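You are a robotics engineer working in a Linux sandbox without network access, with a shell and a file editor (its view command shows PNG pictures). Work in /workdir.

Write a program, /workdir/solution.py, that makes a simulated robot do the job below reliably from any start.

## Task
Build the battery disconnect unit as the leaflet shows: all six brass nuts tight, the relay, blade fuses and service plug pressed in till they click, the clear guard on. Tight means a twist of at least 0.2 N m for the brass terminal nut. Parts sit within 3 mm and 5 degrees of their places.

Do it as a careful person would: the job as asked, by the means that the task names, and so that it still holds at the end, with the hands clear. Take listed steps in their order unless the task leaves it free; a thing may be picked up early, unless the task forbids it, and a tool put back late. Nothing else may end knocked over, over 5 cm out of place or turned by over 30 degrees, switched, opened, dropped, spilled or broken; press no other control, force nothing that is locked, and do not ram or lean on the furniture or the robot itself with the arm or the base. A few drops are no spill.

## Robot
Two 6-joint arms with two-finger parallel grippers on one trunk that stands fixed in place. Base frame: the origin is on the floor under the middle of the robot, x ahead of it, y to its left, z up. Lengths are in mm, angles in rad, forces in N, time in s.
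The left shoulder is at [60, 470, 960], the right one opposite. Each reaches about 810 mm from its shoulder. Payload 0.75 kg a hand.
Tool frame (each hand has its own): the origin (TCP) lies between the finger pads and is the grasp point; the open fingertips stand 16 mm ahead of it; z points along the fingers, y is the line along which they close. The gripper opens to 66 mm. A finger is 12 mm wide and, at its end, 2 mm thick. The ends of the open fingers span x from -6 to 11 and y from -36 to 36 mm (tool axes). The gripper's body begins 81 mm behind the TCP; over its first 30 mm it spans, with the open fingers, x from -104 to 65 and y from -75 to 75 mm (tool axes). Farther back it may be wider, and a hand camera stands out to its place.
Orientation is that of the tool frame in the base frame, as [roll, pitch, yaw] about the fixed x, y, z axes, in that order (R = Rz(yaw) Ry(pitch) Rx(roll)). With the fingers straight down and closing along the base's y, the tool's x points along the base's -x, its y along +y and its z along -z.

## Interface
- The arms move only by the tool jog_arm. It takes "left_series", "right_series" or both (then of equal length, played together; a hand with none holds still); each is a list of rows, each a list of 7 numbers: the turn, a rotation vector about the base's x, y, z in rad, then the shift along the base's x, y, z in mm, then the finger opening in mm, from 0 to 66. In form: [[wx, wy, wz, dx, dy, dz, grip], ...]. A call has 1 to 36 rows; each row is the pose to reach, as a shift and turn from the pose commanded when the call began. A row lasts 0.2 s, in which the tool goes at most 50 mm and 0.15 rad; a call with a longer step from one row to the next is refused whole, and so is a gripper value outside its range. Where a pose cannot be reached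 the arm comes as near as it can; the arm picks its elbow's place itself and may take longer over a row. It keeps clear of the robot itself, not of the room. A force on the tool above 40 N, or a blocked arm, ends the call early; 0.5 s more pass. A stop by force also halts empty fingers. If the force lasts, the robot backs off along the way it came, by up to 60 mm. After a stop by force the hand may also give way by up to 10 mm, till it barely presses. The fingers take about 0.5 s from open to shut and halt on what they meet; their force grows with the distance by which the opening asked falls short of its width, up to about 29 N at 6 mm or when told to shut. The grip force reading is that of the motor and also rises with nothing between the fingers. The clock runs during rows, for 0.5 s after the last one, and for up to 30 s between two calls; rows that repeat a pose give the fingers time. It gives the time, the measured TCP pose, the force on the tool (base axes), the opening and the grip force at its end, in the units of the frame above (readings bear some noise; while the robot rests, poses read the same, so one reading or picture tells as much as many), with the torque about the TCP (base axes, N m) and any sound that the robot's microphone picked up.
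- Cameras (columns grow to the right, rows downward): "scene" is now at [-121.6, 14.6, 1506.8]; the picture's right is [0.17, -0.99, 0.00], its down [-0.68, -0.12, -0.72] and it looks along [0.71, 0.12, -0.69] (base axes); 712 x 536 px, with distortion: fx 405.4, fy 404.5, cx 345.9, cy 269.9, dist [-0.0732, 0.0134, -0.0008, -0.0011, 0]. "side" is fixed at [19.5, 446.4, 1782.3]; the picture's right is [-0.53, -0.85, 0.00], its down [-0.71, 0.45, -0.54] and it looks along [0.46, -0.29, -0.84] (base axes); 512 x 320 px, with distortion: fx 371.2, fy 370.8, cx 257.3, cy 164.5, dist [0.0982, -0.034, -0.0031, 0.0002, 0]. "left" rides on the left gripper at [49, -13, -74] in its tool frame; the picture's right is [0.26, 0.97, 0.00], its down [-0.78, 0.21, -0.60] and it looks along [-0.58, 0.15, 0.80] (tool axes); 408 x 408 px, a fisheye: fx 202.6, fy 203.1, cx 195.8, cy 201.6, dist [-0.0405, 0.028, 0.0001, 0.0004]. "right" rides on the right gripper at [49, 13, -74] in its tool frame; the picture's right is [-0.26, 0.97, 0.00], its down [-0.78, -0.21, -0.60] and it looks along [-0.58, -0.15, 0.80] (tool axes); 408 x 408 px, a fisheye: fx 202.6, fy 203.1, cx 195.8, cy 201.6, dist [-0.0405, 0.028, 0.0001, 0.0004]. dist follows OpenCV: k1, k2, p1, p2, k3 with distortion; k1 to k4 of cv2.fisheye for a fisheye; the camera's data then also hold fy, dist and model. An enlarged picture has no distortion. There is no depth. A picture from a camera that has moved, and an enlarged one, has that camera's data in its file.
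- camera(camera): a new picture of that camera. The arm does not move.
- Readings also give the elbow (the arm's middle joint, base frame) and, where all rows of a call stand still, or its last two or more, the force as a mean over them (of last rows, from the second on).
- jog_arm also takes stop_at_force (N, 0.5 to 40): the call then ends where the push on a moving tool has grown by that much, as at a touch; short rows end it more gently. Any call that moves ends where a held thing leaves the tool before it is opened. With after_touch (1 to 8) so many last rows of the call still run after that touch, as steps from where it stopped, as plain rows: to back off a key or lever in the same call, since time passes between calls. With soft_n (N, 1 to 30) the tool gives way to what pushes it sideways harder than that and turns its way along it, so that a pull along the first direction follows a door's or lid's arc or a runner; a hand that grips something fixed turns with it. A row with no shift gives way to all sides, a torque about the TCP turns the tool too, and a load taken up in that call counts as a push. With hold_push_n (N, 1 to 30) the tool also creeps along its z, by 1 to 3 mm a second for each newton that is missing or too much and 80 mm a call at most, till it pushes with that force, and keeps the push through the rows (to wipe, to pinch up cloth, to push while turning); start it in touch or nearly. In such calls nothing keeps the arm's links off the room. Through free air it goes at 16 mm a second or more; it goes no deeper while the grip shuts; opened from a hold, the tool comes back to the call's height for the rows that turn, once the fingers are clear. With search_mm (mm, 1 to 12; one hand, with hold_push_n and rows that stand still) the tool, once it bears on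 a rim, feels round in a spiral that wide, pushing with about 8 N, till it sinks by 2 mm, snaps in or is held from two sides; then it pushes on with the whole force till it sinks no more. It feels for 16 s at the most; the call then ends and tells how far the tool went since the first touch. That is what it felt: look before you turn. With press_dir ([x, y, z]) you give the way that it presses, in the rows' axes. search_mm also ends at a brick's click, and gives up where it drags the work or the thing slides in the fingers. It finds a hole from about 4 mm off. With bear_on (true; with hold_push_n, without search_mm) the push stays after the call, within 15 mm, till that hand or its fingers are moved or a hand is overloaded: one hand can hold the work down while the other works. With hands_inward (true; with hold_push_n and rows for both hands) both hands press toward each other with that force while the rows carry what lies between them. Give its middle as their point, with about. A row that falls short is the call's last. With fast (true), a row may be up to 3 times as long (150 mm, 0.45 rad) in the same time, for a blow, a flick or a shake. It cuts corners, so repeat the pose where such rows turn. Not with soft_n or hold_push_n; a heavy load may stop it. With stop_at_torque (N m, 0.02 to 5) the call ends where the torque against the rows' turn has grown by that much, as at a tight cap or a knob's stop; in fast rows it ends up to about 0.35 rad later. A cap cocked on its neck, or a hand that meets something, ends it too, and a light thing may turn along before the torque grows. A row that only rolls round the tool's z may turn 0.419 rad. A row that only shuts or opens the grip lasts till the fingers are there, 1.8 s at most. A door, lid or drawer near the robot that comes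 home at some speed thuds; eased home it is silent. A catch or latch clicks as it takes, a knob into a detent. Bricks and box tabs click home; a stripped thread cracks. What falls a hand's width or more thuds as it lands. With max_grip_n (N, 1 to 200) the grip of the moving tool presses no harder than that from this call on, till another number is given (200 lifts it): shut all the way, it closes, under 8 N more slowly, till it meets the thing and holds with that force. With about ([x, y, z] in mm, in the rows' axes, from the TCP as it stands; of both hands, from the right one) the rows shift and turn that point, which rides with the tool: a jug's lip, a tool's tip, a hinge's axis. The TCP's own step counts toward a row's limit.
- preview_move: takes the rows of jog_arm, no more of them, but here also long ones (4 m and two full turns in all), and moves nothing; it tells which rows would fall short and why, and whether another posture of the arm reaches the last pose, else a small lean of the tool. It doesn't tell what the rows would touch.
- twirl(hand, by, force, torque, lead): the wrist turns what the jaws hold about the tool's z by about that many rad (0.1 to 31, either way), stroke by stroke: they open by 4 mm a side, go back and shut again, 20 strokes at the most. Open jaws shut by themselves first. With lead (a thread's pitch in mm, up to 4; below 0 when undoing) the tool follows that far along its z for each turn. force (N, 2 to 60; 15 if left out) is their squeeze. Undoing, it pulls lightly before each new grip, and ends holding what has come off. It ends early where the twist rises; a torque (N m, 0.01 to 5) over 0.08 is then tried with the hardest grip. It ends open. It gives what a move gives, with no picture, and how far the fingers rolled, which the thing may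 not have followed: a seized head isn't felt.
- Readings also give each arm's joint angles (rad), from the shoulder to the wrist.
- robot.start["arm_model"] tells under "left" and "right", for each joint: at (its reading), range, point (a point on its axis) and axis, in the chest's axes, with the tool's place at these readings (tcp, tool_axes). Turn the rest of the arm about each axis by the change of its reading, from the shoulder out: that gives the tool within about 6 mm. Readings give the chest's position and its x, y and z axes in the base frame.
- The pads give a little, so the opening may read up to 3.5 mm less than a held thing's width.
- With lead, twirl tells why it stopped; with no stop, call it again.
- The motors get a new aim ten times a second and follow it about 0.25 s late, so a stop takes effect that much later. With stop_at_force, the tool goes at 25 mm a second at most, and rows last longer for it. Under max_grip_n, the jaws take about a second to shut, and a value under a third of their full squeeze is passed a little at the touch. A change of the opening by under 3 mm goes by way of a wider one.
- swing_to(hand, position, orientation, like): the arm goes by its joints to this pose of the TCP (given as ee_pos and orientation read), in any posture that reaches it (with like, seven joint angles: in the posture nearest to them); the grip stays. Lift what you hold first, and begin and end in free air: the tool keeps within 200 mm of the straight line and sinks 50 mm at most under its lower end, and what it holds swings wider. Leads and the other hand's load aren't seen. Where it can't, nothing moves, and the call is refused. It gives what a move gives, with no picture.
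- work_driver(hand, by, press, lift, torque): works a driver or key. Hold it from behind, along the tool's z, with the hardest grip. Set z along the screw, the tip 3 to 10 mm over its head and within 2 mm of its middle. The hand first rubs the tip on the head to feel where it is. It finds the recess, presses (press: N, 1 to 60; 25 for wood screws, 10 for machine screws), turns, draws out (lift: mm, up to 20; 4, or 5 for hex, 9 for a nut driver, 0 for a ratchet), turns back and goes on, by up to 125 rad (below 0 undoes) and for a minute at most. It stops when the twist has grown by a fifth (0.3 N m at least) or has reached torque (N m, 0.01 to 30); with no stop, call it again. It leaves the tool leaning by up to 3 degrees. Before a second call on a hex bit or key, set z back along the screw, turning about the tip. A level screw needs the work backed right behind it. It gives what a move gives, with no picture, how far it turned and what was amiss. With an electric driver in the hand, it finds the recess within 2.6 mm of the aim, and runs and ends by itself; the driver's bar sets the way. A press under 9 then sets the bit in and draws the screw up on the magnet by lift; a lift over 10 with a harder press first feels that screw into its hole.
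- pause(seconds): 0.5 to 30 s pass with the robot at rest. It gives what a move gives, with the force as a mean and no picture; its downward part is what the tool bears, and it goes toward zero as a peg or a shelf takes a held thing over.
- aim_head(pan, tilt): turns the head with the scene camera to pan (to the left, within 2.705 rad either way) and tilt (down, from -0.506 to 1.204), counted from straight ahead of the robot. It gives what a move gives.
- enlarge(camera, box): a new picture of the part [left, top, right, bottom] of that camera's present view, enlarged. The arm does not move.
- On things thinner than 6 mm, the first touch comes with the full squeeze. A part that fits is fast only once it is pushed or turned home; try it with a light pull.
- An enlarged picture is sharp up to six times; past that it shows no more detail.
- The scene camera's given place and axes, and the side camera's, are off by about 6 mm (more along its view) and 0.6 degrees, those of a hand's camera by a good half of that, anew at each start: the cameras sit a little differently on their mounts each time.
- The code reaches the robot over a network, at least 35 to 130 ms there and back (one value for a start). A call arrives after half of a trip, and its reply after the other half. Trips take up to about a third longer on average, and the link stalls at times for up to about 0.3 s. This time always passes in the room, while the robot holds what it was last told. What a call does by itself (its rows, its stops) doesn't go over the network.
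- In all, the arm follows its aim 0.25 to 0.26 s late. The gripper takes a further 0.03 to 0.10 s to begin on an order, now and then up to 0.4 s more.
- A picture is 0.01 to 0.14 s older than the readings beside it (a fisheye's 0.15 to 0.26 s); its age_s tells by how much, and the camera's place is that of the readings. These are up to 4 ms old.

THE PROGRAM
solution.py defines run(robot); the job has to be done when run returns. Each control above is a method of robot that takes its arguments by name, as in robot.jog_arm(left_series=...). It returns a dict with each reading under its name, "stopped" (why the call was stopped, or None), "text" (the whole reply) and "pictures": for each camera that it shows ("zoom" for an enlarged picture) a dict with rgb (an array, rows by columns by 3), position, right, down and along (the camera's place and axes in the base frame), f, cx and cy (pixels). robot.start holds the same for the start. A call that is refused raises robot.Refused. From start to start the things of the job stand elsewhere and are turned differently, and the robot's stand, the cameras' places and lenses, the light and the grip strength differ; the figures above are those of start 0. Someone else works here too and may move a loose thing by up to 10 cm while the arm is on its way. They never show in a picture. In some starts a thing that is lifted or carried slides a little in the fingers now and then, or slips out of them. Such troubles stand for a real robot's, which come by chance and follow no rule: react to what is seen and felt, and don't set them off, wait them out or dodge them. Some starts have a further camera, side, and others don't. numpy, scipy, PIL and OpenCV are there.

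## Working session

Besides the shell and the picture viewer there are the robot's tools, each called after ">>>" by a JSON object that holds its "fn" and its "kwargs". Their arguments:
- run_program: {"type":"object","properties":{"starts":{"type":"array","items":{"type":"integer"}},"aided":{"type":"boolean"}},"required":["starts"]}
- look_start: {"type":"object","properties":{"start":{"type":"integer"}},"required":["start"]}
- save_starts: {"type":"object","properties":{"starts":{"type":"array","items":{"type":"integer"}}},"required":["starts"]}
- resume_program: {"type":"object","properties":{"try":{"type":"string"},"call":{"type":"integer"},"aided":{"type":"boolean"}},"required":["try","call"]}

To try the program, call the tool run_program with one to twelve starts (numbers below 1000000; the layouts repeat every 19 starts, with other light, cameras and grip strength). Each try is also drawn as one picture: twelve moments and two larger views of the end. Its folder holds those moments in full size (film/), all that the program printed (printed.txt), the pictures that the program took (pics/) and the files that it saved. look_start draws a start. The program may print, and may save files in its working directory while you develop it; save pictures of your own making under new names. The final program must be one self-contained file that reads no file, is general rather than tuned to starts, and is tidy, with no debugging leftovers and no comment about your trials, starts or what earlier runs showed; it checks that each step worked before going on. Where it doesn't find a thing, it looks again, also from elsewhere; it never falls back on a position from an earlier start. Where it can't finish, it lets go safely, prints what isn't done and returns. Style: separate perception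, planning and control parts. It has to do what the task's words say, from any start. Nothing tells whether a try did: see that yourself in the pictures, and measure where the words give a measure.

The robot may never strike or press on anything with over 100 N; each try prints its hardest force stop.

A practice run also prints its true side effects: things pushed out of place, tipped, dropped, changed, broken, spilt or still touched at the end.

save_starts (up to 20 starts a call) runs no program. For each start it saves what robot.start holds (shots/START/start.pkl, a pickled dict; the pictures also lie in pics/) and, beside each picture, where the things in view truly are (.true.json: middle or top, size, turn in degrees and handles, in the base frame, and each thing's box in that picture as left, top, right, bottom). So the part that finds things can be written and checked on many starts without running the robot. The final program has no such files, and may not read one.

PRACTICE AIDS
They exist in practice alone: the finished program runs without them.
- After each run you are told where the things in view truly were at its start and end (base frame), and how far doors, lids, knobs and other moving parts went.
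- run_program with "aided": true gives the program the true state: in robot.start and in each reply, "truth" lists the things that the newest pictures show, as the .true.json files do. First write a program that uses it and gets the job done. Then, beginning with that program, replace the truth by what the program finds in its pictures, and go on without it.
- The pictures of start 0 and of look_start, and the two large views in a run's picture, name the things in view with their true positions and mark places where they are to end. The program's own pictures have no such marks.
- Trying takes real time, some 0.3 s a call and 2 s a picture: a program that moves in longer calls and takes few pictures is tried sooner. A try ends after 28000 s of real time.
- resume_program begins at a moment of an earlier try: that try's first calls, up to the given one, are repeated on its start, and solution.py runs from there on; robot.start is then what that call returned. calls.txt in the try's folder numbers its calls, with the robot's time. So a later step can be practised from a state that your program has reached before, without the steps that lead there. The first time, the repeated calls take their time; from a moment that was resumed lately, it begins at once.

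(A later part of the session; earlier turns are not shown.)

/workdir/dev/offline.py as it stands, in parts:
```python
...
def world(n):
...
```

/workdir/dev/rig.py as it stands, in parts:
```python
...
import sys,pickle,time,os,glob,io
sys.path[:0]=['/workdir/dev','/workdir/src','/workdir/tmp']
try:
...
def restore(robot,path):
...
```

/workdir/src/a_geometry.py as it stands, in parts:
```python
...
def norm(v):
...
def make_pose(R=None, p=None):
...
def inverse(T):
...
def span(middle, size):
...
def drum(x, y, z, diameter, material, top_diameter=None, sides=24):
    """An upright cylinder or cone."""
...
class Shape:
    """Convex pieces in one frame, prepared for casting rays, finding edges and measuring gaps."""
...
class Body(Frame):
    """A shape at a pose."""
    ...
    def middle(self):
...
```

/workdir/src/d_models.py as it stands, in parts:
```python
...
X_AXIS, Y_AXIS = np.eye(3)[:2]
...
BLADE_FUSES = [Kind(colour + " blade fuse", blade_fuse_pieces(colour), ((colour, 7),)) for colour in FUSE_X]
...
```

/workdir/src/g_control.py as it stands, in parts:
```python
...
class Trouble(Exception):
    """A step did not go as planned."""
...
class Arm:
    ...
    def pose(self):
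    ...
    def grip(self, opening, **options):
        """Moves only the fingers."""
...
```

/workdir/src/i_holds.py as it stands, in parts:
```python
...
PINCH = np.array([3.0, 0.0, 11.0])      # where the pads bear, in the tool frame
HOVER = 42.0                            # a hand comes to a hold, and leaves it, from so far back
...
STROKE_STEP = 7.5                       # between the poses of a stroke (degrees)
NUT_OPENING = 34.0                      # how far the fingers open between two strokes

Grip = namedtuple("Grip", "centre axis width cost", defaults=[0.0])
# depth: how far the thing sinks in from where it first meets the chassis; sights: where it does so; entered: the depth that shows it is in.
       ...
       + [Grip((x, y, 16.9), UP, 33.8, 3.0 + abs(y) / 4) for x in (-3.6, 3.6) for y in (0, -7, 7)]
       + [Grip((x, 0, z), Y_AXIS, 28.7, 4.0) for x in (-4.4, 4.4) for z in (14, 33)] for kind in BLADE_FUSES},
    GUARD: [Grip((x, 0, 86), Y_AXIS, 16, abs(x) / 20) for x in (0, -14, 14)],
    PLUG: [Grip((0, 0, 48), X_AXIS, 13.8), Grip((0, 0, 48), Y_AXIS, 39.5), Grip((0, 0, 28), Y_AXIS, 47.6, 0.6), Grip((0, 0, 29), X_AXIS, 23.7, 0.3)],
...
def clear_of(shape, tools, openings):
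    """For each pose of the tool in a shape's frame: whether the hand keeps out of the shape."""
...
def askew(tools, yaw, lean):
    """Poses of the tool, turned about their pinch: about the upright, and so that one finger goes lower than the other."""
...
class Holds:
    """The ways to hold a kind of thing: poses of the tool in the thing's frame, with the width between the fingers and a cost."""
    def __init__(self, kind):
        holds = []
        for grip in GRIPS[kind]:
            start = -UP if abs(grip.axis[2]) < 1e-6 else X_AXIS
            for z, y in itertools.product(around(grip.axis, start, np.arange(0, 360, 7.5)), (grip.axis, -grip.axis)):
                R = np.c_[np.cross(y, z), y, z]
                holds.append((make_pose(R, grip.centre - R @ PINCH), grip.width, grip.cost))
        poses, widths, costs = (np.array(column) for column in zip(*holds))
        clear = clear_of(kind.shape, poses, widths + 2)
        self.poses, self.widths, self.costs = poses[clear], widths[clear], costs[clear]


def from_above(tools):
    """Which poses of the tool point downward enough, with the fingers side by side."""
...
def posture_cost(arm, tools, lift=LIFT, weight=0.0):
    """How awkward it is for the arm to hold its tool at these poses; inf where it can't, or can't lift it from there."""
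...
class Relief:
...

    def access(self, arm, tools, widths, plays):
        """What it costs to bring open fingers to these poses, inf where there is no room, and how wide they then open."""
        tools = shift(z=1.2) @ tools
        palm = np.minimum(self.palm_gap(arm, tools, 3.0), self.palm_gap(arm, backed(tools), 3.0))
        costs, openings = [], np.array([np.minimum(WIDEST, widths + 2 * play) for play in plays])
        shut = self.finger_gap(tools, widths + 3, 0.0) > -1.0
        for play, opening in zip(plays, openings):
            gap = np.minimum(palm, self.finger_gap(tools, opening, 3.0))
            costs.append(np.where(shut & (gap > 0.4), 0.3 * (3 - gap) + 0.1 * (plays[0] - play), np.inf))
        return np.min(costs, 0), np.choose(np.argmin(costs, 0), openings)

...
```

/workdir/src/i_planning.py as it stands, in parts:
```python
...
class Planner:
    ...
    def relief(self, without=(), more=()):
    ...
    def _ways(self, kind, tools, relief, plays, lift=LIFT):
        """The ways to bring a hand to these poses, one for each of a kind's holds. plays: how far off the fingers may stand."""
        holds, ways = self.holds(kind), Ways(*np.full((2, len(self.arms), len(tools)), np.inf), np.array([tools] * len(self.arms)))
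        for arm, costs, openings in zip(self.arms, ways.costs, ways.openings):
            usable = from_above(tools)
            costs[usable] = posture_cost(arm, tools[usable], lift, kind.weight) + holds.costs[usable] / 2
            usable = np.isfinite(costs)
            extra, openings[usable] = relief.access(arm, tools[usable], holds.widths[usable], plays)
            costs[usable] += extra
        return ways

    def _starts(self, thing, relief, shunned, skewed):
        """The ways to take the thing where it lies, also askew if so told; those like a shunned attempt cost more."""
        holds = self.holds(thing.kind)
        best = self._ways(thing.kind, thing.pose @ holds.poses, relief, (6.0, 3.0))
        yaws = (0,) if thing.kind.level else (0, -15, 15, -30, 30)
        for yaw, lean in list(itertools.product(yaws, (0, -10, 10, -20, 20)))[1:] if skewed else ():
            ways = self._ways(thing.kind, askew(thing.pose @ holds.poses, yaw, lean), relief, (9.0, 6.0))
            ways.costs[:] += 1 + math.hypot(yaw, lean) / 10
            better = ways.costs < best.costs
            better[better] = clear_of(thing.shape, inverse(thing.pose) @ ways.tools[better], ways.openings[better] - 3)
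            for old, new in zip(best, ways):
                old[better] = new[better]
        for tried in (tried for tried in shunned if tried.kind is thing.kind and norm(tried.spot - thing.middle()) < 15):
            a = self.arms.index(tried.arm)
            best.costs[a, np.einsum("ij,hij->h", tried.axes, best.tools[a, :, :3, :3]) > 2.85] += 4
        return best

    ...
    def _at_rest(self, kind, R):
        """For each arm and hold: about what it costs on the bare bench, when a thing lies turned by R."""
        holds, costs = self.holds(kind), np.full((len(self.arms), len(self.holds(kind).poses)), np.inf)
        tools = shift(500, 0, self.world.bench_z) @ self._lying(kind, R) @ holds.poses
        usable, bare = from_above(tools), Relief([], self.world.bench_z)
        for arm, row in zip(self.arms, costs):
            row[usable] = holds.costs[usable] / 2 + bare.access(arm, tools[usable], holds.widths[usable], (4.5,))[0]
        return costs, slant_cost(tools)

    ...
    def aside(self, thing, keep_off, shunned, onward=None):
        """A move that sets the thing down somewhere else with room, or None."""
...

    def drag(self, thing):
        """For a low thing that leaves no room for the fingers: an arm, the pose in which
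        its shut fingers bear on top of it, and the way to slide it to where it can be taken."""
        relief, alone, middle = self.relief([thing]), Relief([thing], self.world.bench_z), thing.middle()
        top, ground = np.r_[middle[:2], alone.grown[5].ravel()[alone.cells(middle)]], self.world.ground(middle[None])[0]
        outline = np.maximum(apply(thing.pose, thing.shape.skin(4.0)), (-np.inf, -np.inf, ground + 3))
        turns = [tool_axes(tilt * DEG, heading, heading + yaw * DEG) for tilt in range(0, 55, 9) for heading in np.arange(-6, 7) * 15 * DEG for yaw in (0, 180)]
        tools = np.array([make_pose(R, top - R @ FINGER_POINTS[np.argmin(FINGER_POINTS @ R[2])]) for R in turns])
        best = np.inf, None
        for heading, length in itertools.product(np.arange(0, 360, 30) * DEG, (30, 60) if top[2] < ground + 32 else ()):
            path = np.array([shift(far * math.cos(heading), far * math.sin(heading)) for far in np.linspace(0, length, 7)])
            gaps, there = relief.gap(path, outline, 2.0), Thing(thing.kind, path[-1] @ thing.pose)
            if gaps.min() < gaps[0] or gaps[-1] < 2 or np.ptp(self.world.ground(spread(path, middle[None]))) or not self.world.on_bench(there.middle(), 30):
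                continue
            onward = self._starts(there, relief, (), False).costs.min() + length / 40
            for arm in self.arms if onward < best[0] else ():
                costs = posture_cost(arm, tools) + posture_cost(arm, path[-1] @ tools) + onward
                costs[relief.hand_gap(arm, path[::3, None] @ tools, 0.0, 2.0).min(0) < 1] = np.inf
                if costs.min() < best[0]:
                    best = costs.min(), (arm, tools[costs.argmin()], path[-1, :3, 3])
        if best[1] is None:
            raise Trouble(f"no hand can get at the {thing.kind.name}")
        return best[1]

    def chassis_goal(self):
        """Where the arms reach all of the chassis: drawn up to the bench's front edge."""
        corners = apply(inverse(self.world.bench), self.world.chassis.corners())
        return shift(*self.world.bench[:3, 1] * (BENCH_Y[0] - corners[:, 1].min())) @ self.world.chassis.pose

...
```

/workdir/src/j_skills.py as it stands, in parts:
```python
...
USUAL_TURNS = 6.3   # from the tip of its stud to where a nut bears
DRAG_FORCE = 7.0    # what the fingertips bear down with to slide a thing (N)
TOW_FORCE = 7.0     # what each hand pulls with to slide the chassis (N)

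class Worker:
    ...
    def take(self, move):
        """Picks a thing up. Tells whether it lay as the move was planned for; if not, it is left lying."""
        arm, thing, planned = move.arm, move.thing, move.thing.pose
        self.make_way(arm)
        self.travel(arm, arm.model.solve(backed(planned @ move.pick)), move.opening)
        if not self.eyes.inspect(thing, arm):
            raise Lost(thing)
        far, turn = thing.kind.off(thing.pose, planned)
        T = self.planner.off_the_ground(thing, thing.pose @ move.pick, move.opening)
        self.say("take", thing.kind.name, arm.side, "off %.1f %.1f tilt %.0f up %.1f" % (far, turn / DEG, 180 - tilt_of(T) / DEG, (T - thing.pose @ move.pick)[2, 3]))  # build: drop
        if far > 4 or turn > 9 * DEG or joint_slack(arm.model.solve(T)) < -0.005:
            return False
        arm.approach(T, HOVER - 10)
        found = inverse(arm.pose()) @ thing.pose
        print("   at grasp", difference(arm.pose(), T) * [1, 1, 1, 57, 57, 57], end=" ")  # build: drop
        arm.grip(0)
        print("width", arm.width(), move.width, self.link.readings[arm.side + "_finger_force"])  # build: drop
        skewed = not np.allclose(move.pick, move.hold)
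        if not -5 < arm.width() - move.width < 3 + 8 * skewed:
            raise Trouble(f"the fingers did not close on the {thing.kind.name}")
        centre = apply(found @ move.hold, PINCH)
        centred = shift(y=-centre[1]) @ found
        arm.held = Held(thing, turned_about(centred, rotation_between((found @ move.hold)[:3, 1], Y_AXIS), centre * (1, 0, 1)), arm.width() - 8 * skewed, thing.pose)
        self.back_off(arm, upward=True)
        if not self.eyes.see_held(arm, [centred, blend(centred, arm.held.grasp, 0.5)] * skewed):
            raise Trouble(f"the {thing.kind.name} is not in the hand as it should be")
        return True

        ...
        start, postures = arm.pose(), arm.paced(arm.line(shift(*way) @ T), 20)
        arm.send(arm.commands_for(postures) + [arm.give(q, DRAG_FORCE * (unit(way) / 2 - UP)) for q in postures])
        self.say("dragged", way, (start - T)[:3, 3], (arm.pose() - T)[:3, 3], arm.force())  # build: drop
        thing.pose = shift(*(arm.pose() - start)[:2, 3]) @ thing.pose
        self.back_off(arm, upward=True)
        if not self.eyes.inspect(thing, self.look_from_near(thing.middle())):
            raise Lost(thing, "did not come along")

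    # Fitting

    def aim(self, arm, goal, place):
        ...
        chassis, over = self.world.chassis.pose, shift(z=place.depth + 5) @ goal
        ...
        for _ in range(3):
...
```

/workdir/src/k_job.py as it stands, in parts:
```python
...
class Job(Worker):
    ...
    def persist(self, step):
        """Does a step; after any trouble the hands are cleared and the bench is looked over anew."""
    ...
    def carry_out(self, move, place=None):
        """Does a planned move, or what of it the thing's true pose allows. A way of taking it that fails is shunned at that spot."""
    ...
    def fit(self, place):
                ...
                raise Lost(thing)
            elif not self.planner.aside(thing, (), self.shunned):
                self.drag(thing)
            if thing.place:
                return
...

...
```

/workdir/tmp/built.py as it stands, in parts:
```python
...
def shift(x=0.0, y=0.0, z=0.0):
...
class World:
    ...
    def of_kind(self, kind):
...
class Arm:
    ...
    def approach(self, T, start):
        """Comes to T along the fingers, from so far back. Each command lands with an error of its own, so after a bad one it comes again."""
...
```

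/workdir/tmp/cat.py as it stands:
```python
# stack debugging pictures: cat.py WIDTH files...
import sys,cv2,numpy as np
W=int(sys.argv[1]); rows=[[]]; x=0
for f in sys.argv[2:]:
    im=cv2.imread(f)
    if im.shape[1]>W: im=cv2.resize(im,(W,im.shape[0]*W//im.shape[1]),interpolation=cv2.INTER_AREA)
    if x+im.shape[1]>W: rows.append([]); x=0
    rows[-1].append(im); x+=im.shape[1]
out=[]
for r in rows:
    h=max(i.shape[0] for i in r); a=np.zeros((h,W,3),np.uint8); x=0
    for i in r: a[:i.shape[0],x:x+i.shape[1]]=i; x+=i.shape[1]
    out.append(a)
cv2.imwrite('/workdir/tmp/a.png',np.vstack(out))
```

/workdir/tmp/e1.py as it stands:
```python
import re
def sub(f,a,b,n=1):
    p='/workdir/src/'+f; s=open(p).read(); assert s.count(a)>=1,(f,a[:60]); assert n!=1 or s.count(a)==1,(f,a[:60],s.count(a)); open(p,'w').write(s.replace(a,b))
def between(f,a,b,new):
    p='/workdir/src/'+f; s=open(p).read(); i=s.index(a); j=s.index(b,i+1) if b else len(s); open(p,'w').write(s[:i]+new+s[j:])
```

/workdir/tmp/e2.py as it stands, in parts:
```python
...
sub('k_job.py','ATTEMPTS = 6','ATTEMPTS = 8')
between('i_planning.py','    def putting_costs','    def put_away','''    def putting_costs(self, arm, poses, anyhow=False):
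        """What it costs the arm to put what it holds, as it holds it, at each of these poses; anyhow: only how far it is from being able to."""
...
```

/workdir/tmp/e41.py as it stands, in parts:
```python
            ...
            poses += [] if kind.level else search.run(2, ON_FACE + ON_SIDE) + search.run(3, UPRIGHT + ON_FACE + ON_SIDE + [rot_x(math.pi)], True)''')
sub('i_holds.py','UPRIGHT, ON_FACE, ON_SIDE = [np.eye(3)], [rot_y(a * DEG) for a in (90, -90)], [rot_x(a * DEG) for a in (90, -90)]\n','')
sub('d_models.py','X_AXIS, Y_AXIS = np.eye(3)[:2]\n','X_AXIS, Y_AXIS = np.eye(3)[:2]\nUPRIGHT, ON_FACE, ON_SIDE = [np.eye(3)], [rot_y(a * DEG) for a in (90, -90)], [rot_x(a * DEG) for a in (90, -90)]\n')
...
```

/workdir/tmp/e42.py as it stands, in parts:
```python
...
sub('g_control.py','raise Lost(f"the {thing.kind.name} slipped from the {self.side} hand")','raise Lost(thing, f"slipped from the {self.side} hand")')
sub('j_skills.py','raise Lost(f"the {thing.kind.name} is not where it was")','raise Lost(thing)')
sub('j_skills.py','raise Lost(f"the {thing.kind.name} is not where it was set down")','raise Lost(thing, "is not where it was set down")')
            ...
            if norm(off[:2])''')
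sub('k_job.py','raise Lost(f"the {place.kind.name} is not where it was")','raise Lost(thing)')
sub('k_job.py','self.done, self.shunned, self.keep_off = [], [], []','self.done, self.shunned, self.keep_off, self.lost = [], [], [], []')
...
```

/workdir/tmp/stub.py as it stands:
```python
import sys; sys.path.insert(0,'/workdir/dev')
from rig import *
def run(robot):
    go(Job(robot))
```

```bash
cd /workdir; cat > tmp/q1.py <<'EOF'
from rig import *
w=restore(None,'036_start16/ck_0080*.pkl')
t=w.world.of_kind(BLADE_FUSES[1])[0]
print(t.pose, inverse(w.world.bench)@t.pose)
up=np.sign(t.pose[2,0])
others=[o for o in w.world.things if o is not t and norm(o.middle()-t.middle())<200]
print([(o.kind.name,o.middle()) for o in others])
arm=w.arms[1]
for ign in ([],others):
  rel=w.planner.relief([t]+ign)
  for y in (-6.85,6.85):
    for x,z in itertools.product((0,1.5,3,4.4),(1,3,5,7)):
        GRIPS[t.kind]=[Grip((x*up,y,z),Y_AXIS,7.9)]
        H=Holds(t.kind)
        out=[]
        for yaw,lean in itertools.product((0,-15,15,-30,30),(0,-10,10,-20,20)):
            if not len(H.poses): continue
            T=askew(t.pose@H.poses,yaw,lean); ok=from_above(T); T=T[ok]
            if not len(T): continue
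            c=posture_cost(arm,T)
            e,o=rel.access(arm,T,np.full(len(T),7.9),(3.0,2.0))
            good=np.isfinite(c+e)
            cl=clear_of(t.shape,inverse(t.pose)@T,np.full(len(T),10.9))
            if (good).any(): out.append((round(float((c+e)[good].min()),1),yaw,lean,int(good.sum()),int((good&cl).sum())))
        print(len(ign),y,x,z,len(H.poses),sorted(out)[:5])
EOF
./py tmp/q1.py; sed -n 95,116p src/d_models.py
```

```text
[[  -0.05    0.02   -1.    721.75]
 [   0.01   -1.     -0.02 -146.95]
 [  -1.     -0.01    0.05  741.92]
 [   0.      0.      0.      1.  ]] [[ -0.01   1.     0.02 225.71]
 [ -0.05   0.02  -1.   217.54]
 [ -1.    -0.01   0.05   3.1 ]
 [  0.     0.     0.     1.  ]]
[('contactor', array([ 714.94, -258.65,  764.16])), ('main fuse', array([ 590.35, -249.59,  760.07]))]
0 -6.85 0 1 56 []
0 -6.85 0 3 54 []
0 -6.85 0 5 12 []
0 -6.85 0 7 4 []
0 -6.85 1.5 1 57 []
0 -6.85 1.5 3 48 []
0 -6.85 1.5 5 14 []
0 -6.85 1.5 7 0 []
0 -6.85 3 1 51 []
0 -6.85 3 3 40 []
0 -6.85 3 5 19 []
0 -6.85 3 7 6 []
0 -6.85 4.4 1 52 []
0 -6.85 4.4 3 47 []
0 -6.85 4.4 5 32 []
0 -6.85 4.4 7 9 []
0 6.85 0 1 56 []
0 6.85 0 3 54 []
0 6.85 0 5 12 []
0 6.85 0 7 4 []
0 6.85 1.5 1 57 []
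0 6.85 1.5 3 48 []
0 6.85 1.5 5 14 []
0 6.85 1.5 7 0 []
0 6.85 3 1 51 []
0 6.85 3 3 40 []
0 6.85 3 5 19 []
0 6.85 3 7 6 []
0 6.85 4.4 1 52 [(7.9, 0, 20, 1, 1)]
0 6.85 4.4 3 47 [(7.4, 0, 20, 1, 0)]
0 6.85 4.4 5 32 []
0 6.85 4.4 7 9 []
2 -6.85 0 1 56 []
2 -6.85 0 3 54 []
2 -6.85 0 5 12 []
2 -6.85 0 7 4 []
2 -6.85 1.5 1 57 []
2 -6.85 1.5 3 48 []
2 -6.85 1.5 5 14 []
2 -6.85 1.5 7 0 []
2 -6.85 3 1 51 []
2 -6.85 3 3 40 []
2 -6.85 3 5 19 []
2 -6.85 3 7 6 []
2 -6.85 4.4 1 52 []
2 -6.85 4.4 3 47 []
2 -6.85 4.4 5 32 []
2 -6.85 4.4 7 9 []
2 6.85 0 1 56 []
2 6.85 0 3 54 []
2 6.85 0 5 12 []
2 6.85 0 7 4 []
2 6.85 1.5 1 57 []
2 6.85 1.5 3 48 []
2 6.85 1.5 5 14 []
2 6.85 1.5 7 0 []
2 6.85 3 1 51 []
2 6.85 3 3 40 []
2 6.85 3 5 19 []
2 6.85 3 7 6 []
2 6.85 4.4 1 52 [(5.5, 0, 20, 2, 2), (5.5, 15, 10, 1, 1), (6.0, 15, 20, 1, 1), (7.0, 30, 10, 1, 1)]
2 6.85 4.4 3 47 [(7.2, 0, 20, 1, 0)]
2 6.85 4.4 5 32 []
2 6.85 4.4 7 9 []
    slots = [Piece([(x, y, z) for y, z in ((-11.7, 43), (11.7, 43), (11.7, 49), (-11.7, 49))], "black", face=(np.sign(x), 0, 0)) for x in span(0, 13.8)]
    return pieces + slots + blades(9.8, 4.3, 17.9, 15.8, "copper")


def barrier_pieces():
    return [box(span(0, 223.7), span(0, 3), (0, 64), "cream")]


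def guard_top_pieces():
    signs = [Piece([(s * 58.1, s * 14.9, 73.9), (s * 92, s * 14.9, 73.9), (s * 75, -s * 14.9, 73.9)], "yellow", face=UP) for s in (-1, 1)]
    return signs + [box(span(0, 69.6), span(0, 16), (73.6, 94), "orange", 3.0)]


def guard_pieces():
    pieces = guard_top_pieces() + [box(span(0, 254), span(0, 134), (71, 73.8), "clear", edges=False)]
    for z, material, thickness in (((11.5, 16.6), "orange", 0.2), ((67.6, 72.6), "orange", 0.2), ((0, 71), "clear", 3.0)):
        for s in (-1, 1):
            pieces += [box(span(0, 254.9), sorted((s * 67.5, s * (67.5 - thickness))), z, material, edges=material != "clear"),
                       box(sorted((s * 127.45, s * (127.45 - thickness))), span(0, 135), z, material, edges=material != "clear")]
    return pieces
```

```bash
cd /workdir; cp -r src old/src_041; cat > tmp/ed.py <<'EOF'
from e1 import *
sub('i_holds.py','Grip = namedtuple("Grip", "centre axis width cost", defaults=[0.0])','# room: how far off the open fingers may stand at the most.\nGrip = namedtuple("Grip", "centre axis width cost room", defaults=[0.0, WIDEST])')
sub('i_holds.py','''for z in (14, 33)] for kind in BLADE_FUSES},''','''for z in (14, 33)]
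       + [Grip((x, y, 1.5), Y_AXIS, 7.9, 14.0, 3.0) for x in (-4.4, 4.4) for y in (-6.85, 6.85)] for kind in BLADE_FUSES},''')
sub('i_holds.py','holds.append((make_pose(R, grip.centre - R @ PINCH), grip.width, grip.cost))','holds.append((make_pose(R, grip.centre - R @ PINCH), grip.width, grip.cost, min(WIDEST, grip.width + 2 * grip.room)))')
sub('i_holds.py','poses, widths, costs = (np.array','poses, widths, costs, widest = (np.array')
sub('i_holds.py','self.poses, self.widths, self.costs = poses[clear], widths[clear], costs[clear]','self.poses, self.widths, self.costs, self.widest = poses[clear], widths[clear], costs[clear], widest[clear]')
sub('i_holds.py','def access(self, arm, tools, widths, plays):','def access(self, arm, tools, widths, widest, plays):')
sub('i_holds.py','np.minimum(WIDEST, widths + 2 * play)','np.minimum(widest, widths + 2 * play)')
sub('i_planning.py','relief.access(arm, tools[usable], holds.widths[usable], plays)','relief.access(arm, tools[usable], holds.widths[usable], holds.widest[usable], plays)')
sub('i_planning.py','bare.access(arm, tools[usable], holds.widths[usable], (4.5,))','bare.access(arm, tools[usable], holds.widths[usable], holds.widest[usable], (4.5,))')
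sub('i_planning.py','ways.openings[better] - 3)','np.maximum(ways.openings - 3, holds.widths + 2)[better])')
between('i_planning.py','    def drag(self, thing):','    def chassis_goal','')
between('j_skills.py','    def drag(self, thing):','    # Fitting','')
sub('j_skills.py',"DRAG_FORCE = 7.0    # what the fingertips bear down with to slide a thing (N)\n",'')
sub('k_job.py','''            elif not self.planner.aside(thing, (), self.shunned):
                self.drag(thing)
''','')
EOF
cd tmp; python3 ed.py; cd ..; cat > tmp/q2.py <<'EOF'
from rig import *
w=restore(None,'036_start16/ck_0080*.pkl')
t=w.world.of_kind(BLADE_FUSES[1])[0]
for k in range(2):
    t0=time.time(); m=w.planner.aside(t,(),())
    print(time.time()-t0, m and (m.arm.side,m.width,m.opening,t.pose@m.pick,m.goal))
    w.world.things=[o for o in w.world.things if not(o.kind is CONTACTOR and norm(o.middle()-t.middle())<200)]
EOF
./py tmp/q2.py; sed -n '/def fit/,/def tighten/p' src/k_job.py; diff <(sed -n '/def fit/,/def tighten/p' old/src_036/k_job.py) <(sed -n '/def fit/,/def tighten/p' src/k_job.py)
```

```text
0.9588916301727295 ('right', np.float64(7.9), np.float64(13.9), array([[  -0.83,   -0.02,    0.56,  716.95],
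       [   0.18,    0.94,    0.3 , -157.71],
       [  -0.53,    0.35,   -0.77,  758.42],
       [   0.  ,    0.  ,    0.  ,    1.  ]]), array([[  -0.  ,   -0.26,   -0.97,  500.52],
       [   0.  ,   -0.97,    0.26, -146.21],
       [  -1.  ,    0.  ,    0.  ,  750.92],
       [   0.  ,    0.  ,    0.  ,    1.  ]]))
0.592365026473999 ('right', np.float64(7.9), np.float64(13.9), array([[  -0.75,   -0.27,    0.6 ,  716.22],
       [  -0.09,    0.94,    0.32, -157.07],
       [  -0.66,    0.18,   -0.73,  757.35],
       [   0.  ,    0.  ,    0.  ,    1.  ]]), array([[  -0.  ,    1.  ,   -0.  ,  484.2 ],
       [  -0.  ,   -0.  ,   -1.  , -124.94],
       [  -1.  ,    0.  ,    0.  ,  750.92],
       [   0.  ,    0.  ,    0.  ,    1.  ]]))
    def fit(self, place):
        if any(thing.place is place for thing in self.world.things):
            return
        self.eyes.see_chassis(1.0)
        for arm in self.arms:
            if arm.held and arm.held.thing.kind is place.kind:
                return self.seat(arm, self.planner.goal_as_held(arm, place, True)[1], place)
        for _ in range(10):
            thing = self.thing_for(place)
            move = self.planner.next_move(thing, place, self.shunned)
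            self.say("plan %.1f" % self.planner.cost, move and (move.final, move.arm.side))  # build: drop
            if move:
                self.carry_out(move, place)
            elif not self.eyes.inspect(thing, self.look_from_near(thing.middle())):
                raise Lost(thing)
            if thing.place:
                return
        raise Trouble(f"there is no way to get the {place.name} into its place")

    def tighten(self, place):
```

```bash
cd /workdir; cat > solution.py <<'EOF'
import sys; sys.path.insert(0,'/workdir/dev')
from rig import *
def run(robot):
    w=restore(robot,'036_start16/ck_0080*.pkl')
    t=w.world.of_kind(BLADE_FUSES[1])[0]
    zone=Body(Shape([drum(*t.middle()[:2], span(w.world.bench_z, 2 * FLOOR), 460, "clear")]), np.eye(4))
    o=sorted(w.world.things,key=lambda o:norm(o.middle()-t.middle()))[1]
    w.carry_out(w.planner.aside(o,[zone],()))
    def step():
        for _ in range(4):
            t=w.world.of_kind(BLADE_FUSES[1])[0]; print('at',t.middle(),t.pose[:3,2])
            if t.middle()[0]<650: return
            m=w.planner.aside(t,(),w.shunned)
            if not m: raise Trouble('no plan')
            print(m.width,m.opening); w.carry_out(m)
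    w.ATTEMPTS=3
    try: w.persist(step)
    except Trouble as e: print(e)
    print(' '*2500)
EOF
```

```text
(no output)
```

>>> {"fn": "resume_program", "kwargs": {"try": "036_start16", "call": 80}}

```text
start 16: the program ran to its end; ended at 213 s after 83 calls; force stops 0; side effects: none; picture: runs/042_start16/film.png
truly, at the start (base frame, mm): disconnect unit chassis middle [503.0, 75.0, 778.0], turned -90.0 degrees; contactor middle [698.0, -263.0, 765.0], turned -35.0 degrees; contactor middle [368.0, -428.0, 765.0], turned 18.0 degrees; main fuse middle [574.0, -253.0, 761.0], turned 91.0 degrees; current sensor middle [528.0, -298.0, 768.0], turned -90.0 degrees; barrier plate middle [469.0, 380.0, 780.0], turned -90.0 degrees; precharge resistor middle [366.0, -189.0, 757.0], turned -45.0 degrees; clear touch guard middle [576.0, 380.0, 795.0], turned -90.0 degrees; brass terminal nut middle [353.0, 401.0, 756.0], turned -140.0 degrees; brass terminal nut middle [355.0, 191.0, 748.0], turned 30.0 degrees; brass terminal nut middle [391.0, 582.0, 748.0], turned 109.0 degrees; brass terminal nut middle [304.0, 308.0, 748.0], turned 46.0 degrees; brass terminal nut middle [426.0, 243.0, 756.0], turned 139.0 degrees; brass terminal nut middle [298.0, 154.0, 748.0], turned 46.0 degrees; precharge relay middle [561.0, -392.0, 758.0], turned 29.0 degrees; yellow blade fuse middle [403.0, -319.0, 759.0], turned 158.0 degrees
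truly, at the end (base frame, mm): disconnect unit chassis middle [503.0, 75.0, 778.0], turned -90.0 degrees; contactor middle [689.0, -443.0, 765.0], turned -44.0 degrees; contactor middle [368.0, -428.0, 765.0], turned 18.0 degrees; main fuse middle [574.0, -253.0, 761.0], turned 92.0 degrees; current sensor middle [528.0, -298.0, 768.0], turned -90.0 degrees; barrier plate middle [469.0, 380.0, 780.0], turned -90.0 degrees; precharge resistor middle [366.0, -189.0, 757.0], turned -45.0 degrees; clear touch guard middle [576.0, 380.0, 795.0], turned -90.0 degrees; brass terminal nut middle [353.0, 401.0, 756.0], turned -140.0 degrees; brass terminal nut middle [355.0, 191.0, 748.0], turned 30.0 degrees; brass terminal nut middle [391.0, 582.0, 748.0], turned 109.0 degrees; brass terminal nut middle [304.0, 308.0, 748.0], turned 46.0 degrees; brass terminal nut middle [426.0, 243.0, 756.0], turned 139.0 degrees; brass terminal nut middle [298.0, 154.0, 748.0], turned 46.0 degrees; precharge relay middle [561.0, -392.0, 758.0], turned 29.0 degrees; yellow blade fuse middle [403.0, -319.0, 759.0], turned 158.0 degrees
```

```bash
cd /workdir; cat runs/042_start16/printed.txt | head -60; ls runs/042_start16
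```

```text
RESTORE differs 0.31622776601680197
[82 134s c3 f1] take contactor right off 0.9 0.4 tilt 53 up 0.0
   at grasp [-0.28 -0.29 -0.71  0.1   0.2  -0.18] width 41.8 41.4 33.0
   held q 0.52 [-0.48 -0.33  0.46  0.74 -0.31  0.79]
   held q 0.55 [-0.12  0.22 -0.17 -0.45 -0.22 -0.2 ]
   miss glide set_down [-1.71 -0.33 -2.54 -0.21  0.26 -0.05] q [ 0.19  0.87  1.42 -1.42  0.51  1.84] dq [ 0.95  2.32  4.6  -4.74  2.88  4.39] way [-1.  1. -1. -1. -1.  1.] F [-16.1  -2.2   6.2]
   left q 0.51 [ 1.02 -0.74 -1.26  0.31 -0.99  0.19]
at [ 704.88 -147.28  742.82] [-1.   -0.02  0.05]
7.9 13.9
[95 154s c5 f5] take green blade fuse right off 0.8 1.2 tilt 44 up 1.0
   at grasp [ 0.31  0.54  1.29  0.1  -0.2  -0.12] width 0.2 7.9 26.1
Trouble: the fingers did not close on the green blade fuse.
[97 158s c5 f5] trouble
   chassis q 0.61 [-0.   -0.05 -0.02]
   shows yellow blade fuse 0.38
at [ 705.57 -147.11  742.53] [-1.   -0.02  0.03]
7.9 13.9
[123 177s c10 f8] take green blade fuse right off 10.9 11.8 tilt 44 up 1.0
at [ 694.66 -147.79  742.59] [-0.97 -0.22  0.03]
7.9 13.9
[126 180s c11 f9] take green blade fuse right off 0.8 0.8 tilt 45 up 0.5
   at grasp [ 0.33  0.27  1.11  0.04 -0.23  0.09] width 0.0 7.9 25.5
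Trouble: the fingers did not close on the green blade fuse.
[128 185s c11 f9] trouble
   chassis q 0.61 [-0.  0.  0.]
   shows yellow blade fuse 0.37
at [ 695.21 -147.36  742.98] [-0.98 -0.21  0.02]
7.9 13.9
[154 203s c15 f12] take green blade fuse right off 6.2 1.5 tilt 44 up 1.0
at [ 689.38 -149.35  742.77] [-0.97 -0.22  0.04]
7.9 13.9
[157 206s c17 f13] take green blade fuse right off 1.3 5.5 tilt 49 up 0.0
at [ 688.45 -150.11  743.34] [-0.97 -0.22 -0.05]
7.9 13.9
[160 209s c18 f14] take green blade fuse right off 1.6 6.8 tilt 31 up 3.0
at [ 689.32 -149.59  742.11] [-0.97 -0.22  0.07]
7.9 13.9
[163 213s c19 f15] take green blade fuse right off 1.6 9.9 tilt 52 up 0.0
                                                                                                                                                                                                                                                                                                                                                                                                                                                                                                                                                                                                                                                                                                                                                                                                                                                                                                                                                                                                                                                                                                                                                                                                                                                                                                                                                                                                                                                                                                                                                                                                                                                                                                                                                                                          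                                                                                                                                                                                                                                                                                                                                                                                                                                                                                                                                                                                                                                                                                                                                                                                                          
calls.txt
f001_inspect.jpg
f002_refit.jpg
f003_refit.jpg
f004_refit.jpg
f005_inspect.jpg
f006_chassis.jpg
f007_stock.jpg
f008_inspect.jpg
f009_inspect.jpg
f010_chassis.jpg
f011_stock.jpg
f012_inspect.jpg
f013_inspect.jpg
f014_inspect.jpg
f015_inspect.jpg
film
film.png
pics
printed.txt
solution.py
```

```bash
cd /workdir; ./py tmp/cat.py 1400 runs/042_start16/f005_inspect.jpg runs/042_start16/f008_inspect.jpg runs/042_start16/f009_inspect.jpg runs/042_start16/f012_inspect.jpg runs/042_start16/f013_inspect.jpg runs/042_start16/f015_inspect.jpg
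```

```text
(no output)
```

View /workdir/tmp/a.png

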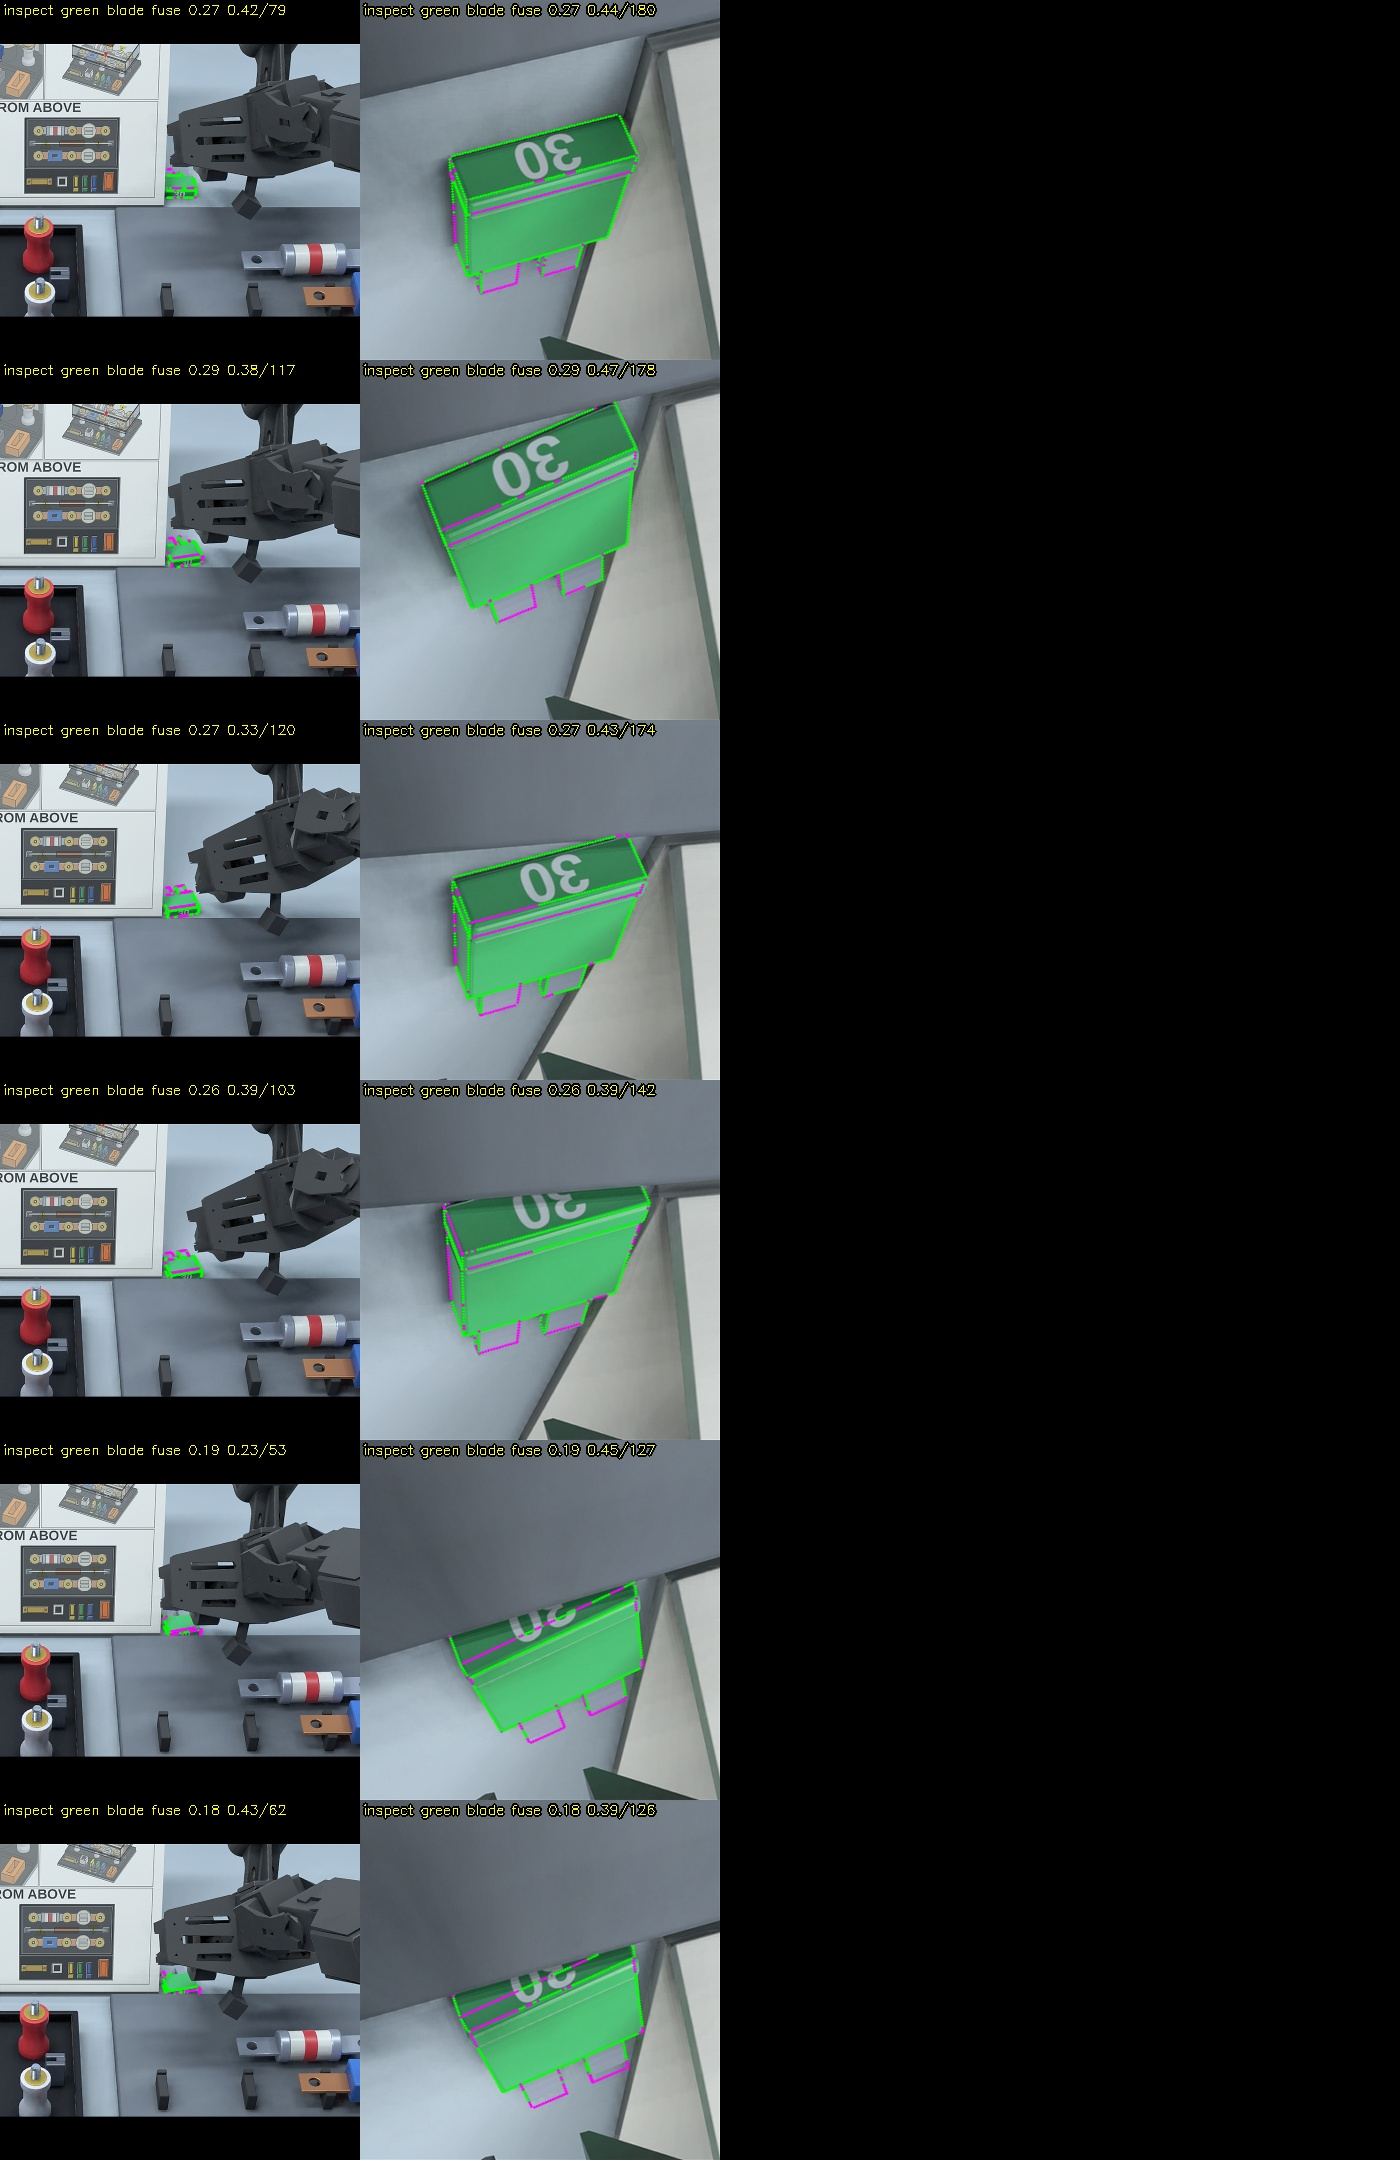

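```bash
cd /workdir; cat > tmp/ed.py <<'EOF'
from e1 import *
sub('i_holds.py','Y_AXIS, 7.9, 14.0, 3.0)','Y_AXIS, BLADE, 14.0, 3.0)')
sub('i_holds.py','NUT_OPENING = 34.0 ','BLADE = 7.9                             # how wide a fuse\'s blade is\nNUT_OPENING = 34.0 ')
sub('j_skills.py','''        arm.approach(T, HOVER - 10)
        found =''','''        if move.width == BLADE:     # so thin an edge is caught only with a fingertip on the ground
            T = shift(z=-2.5) @ T
        arm.approach(T, HOVER - 10)
        found =''')
EOF
cd tmp; python3 ed.py; cd ..; python3 dev/build.py tmp/built.py; python3 -m pyflakes tmp/built.py 2>&1 | head; cp tmp/stub.py solution.py; ./py tmp/p1.py 16 | tail -30; rm -rf old/src_043; cp -r src old/src_043
```

```text
never used: []
suspect: []
tmp/built.py 2786 lines, longest 172
python3.13: No module named pyflakes
16 32s moves 27 tow 1.32|baco 13:R53>52 2:R38>37|yeblfu 15:R3>30 8:R38>52|grblfu FAIL|blblfu inf:[servic]R0>0 4:R45>45
```

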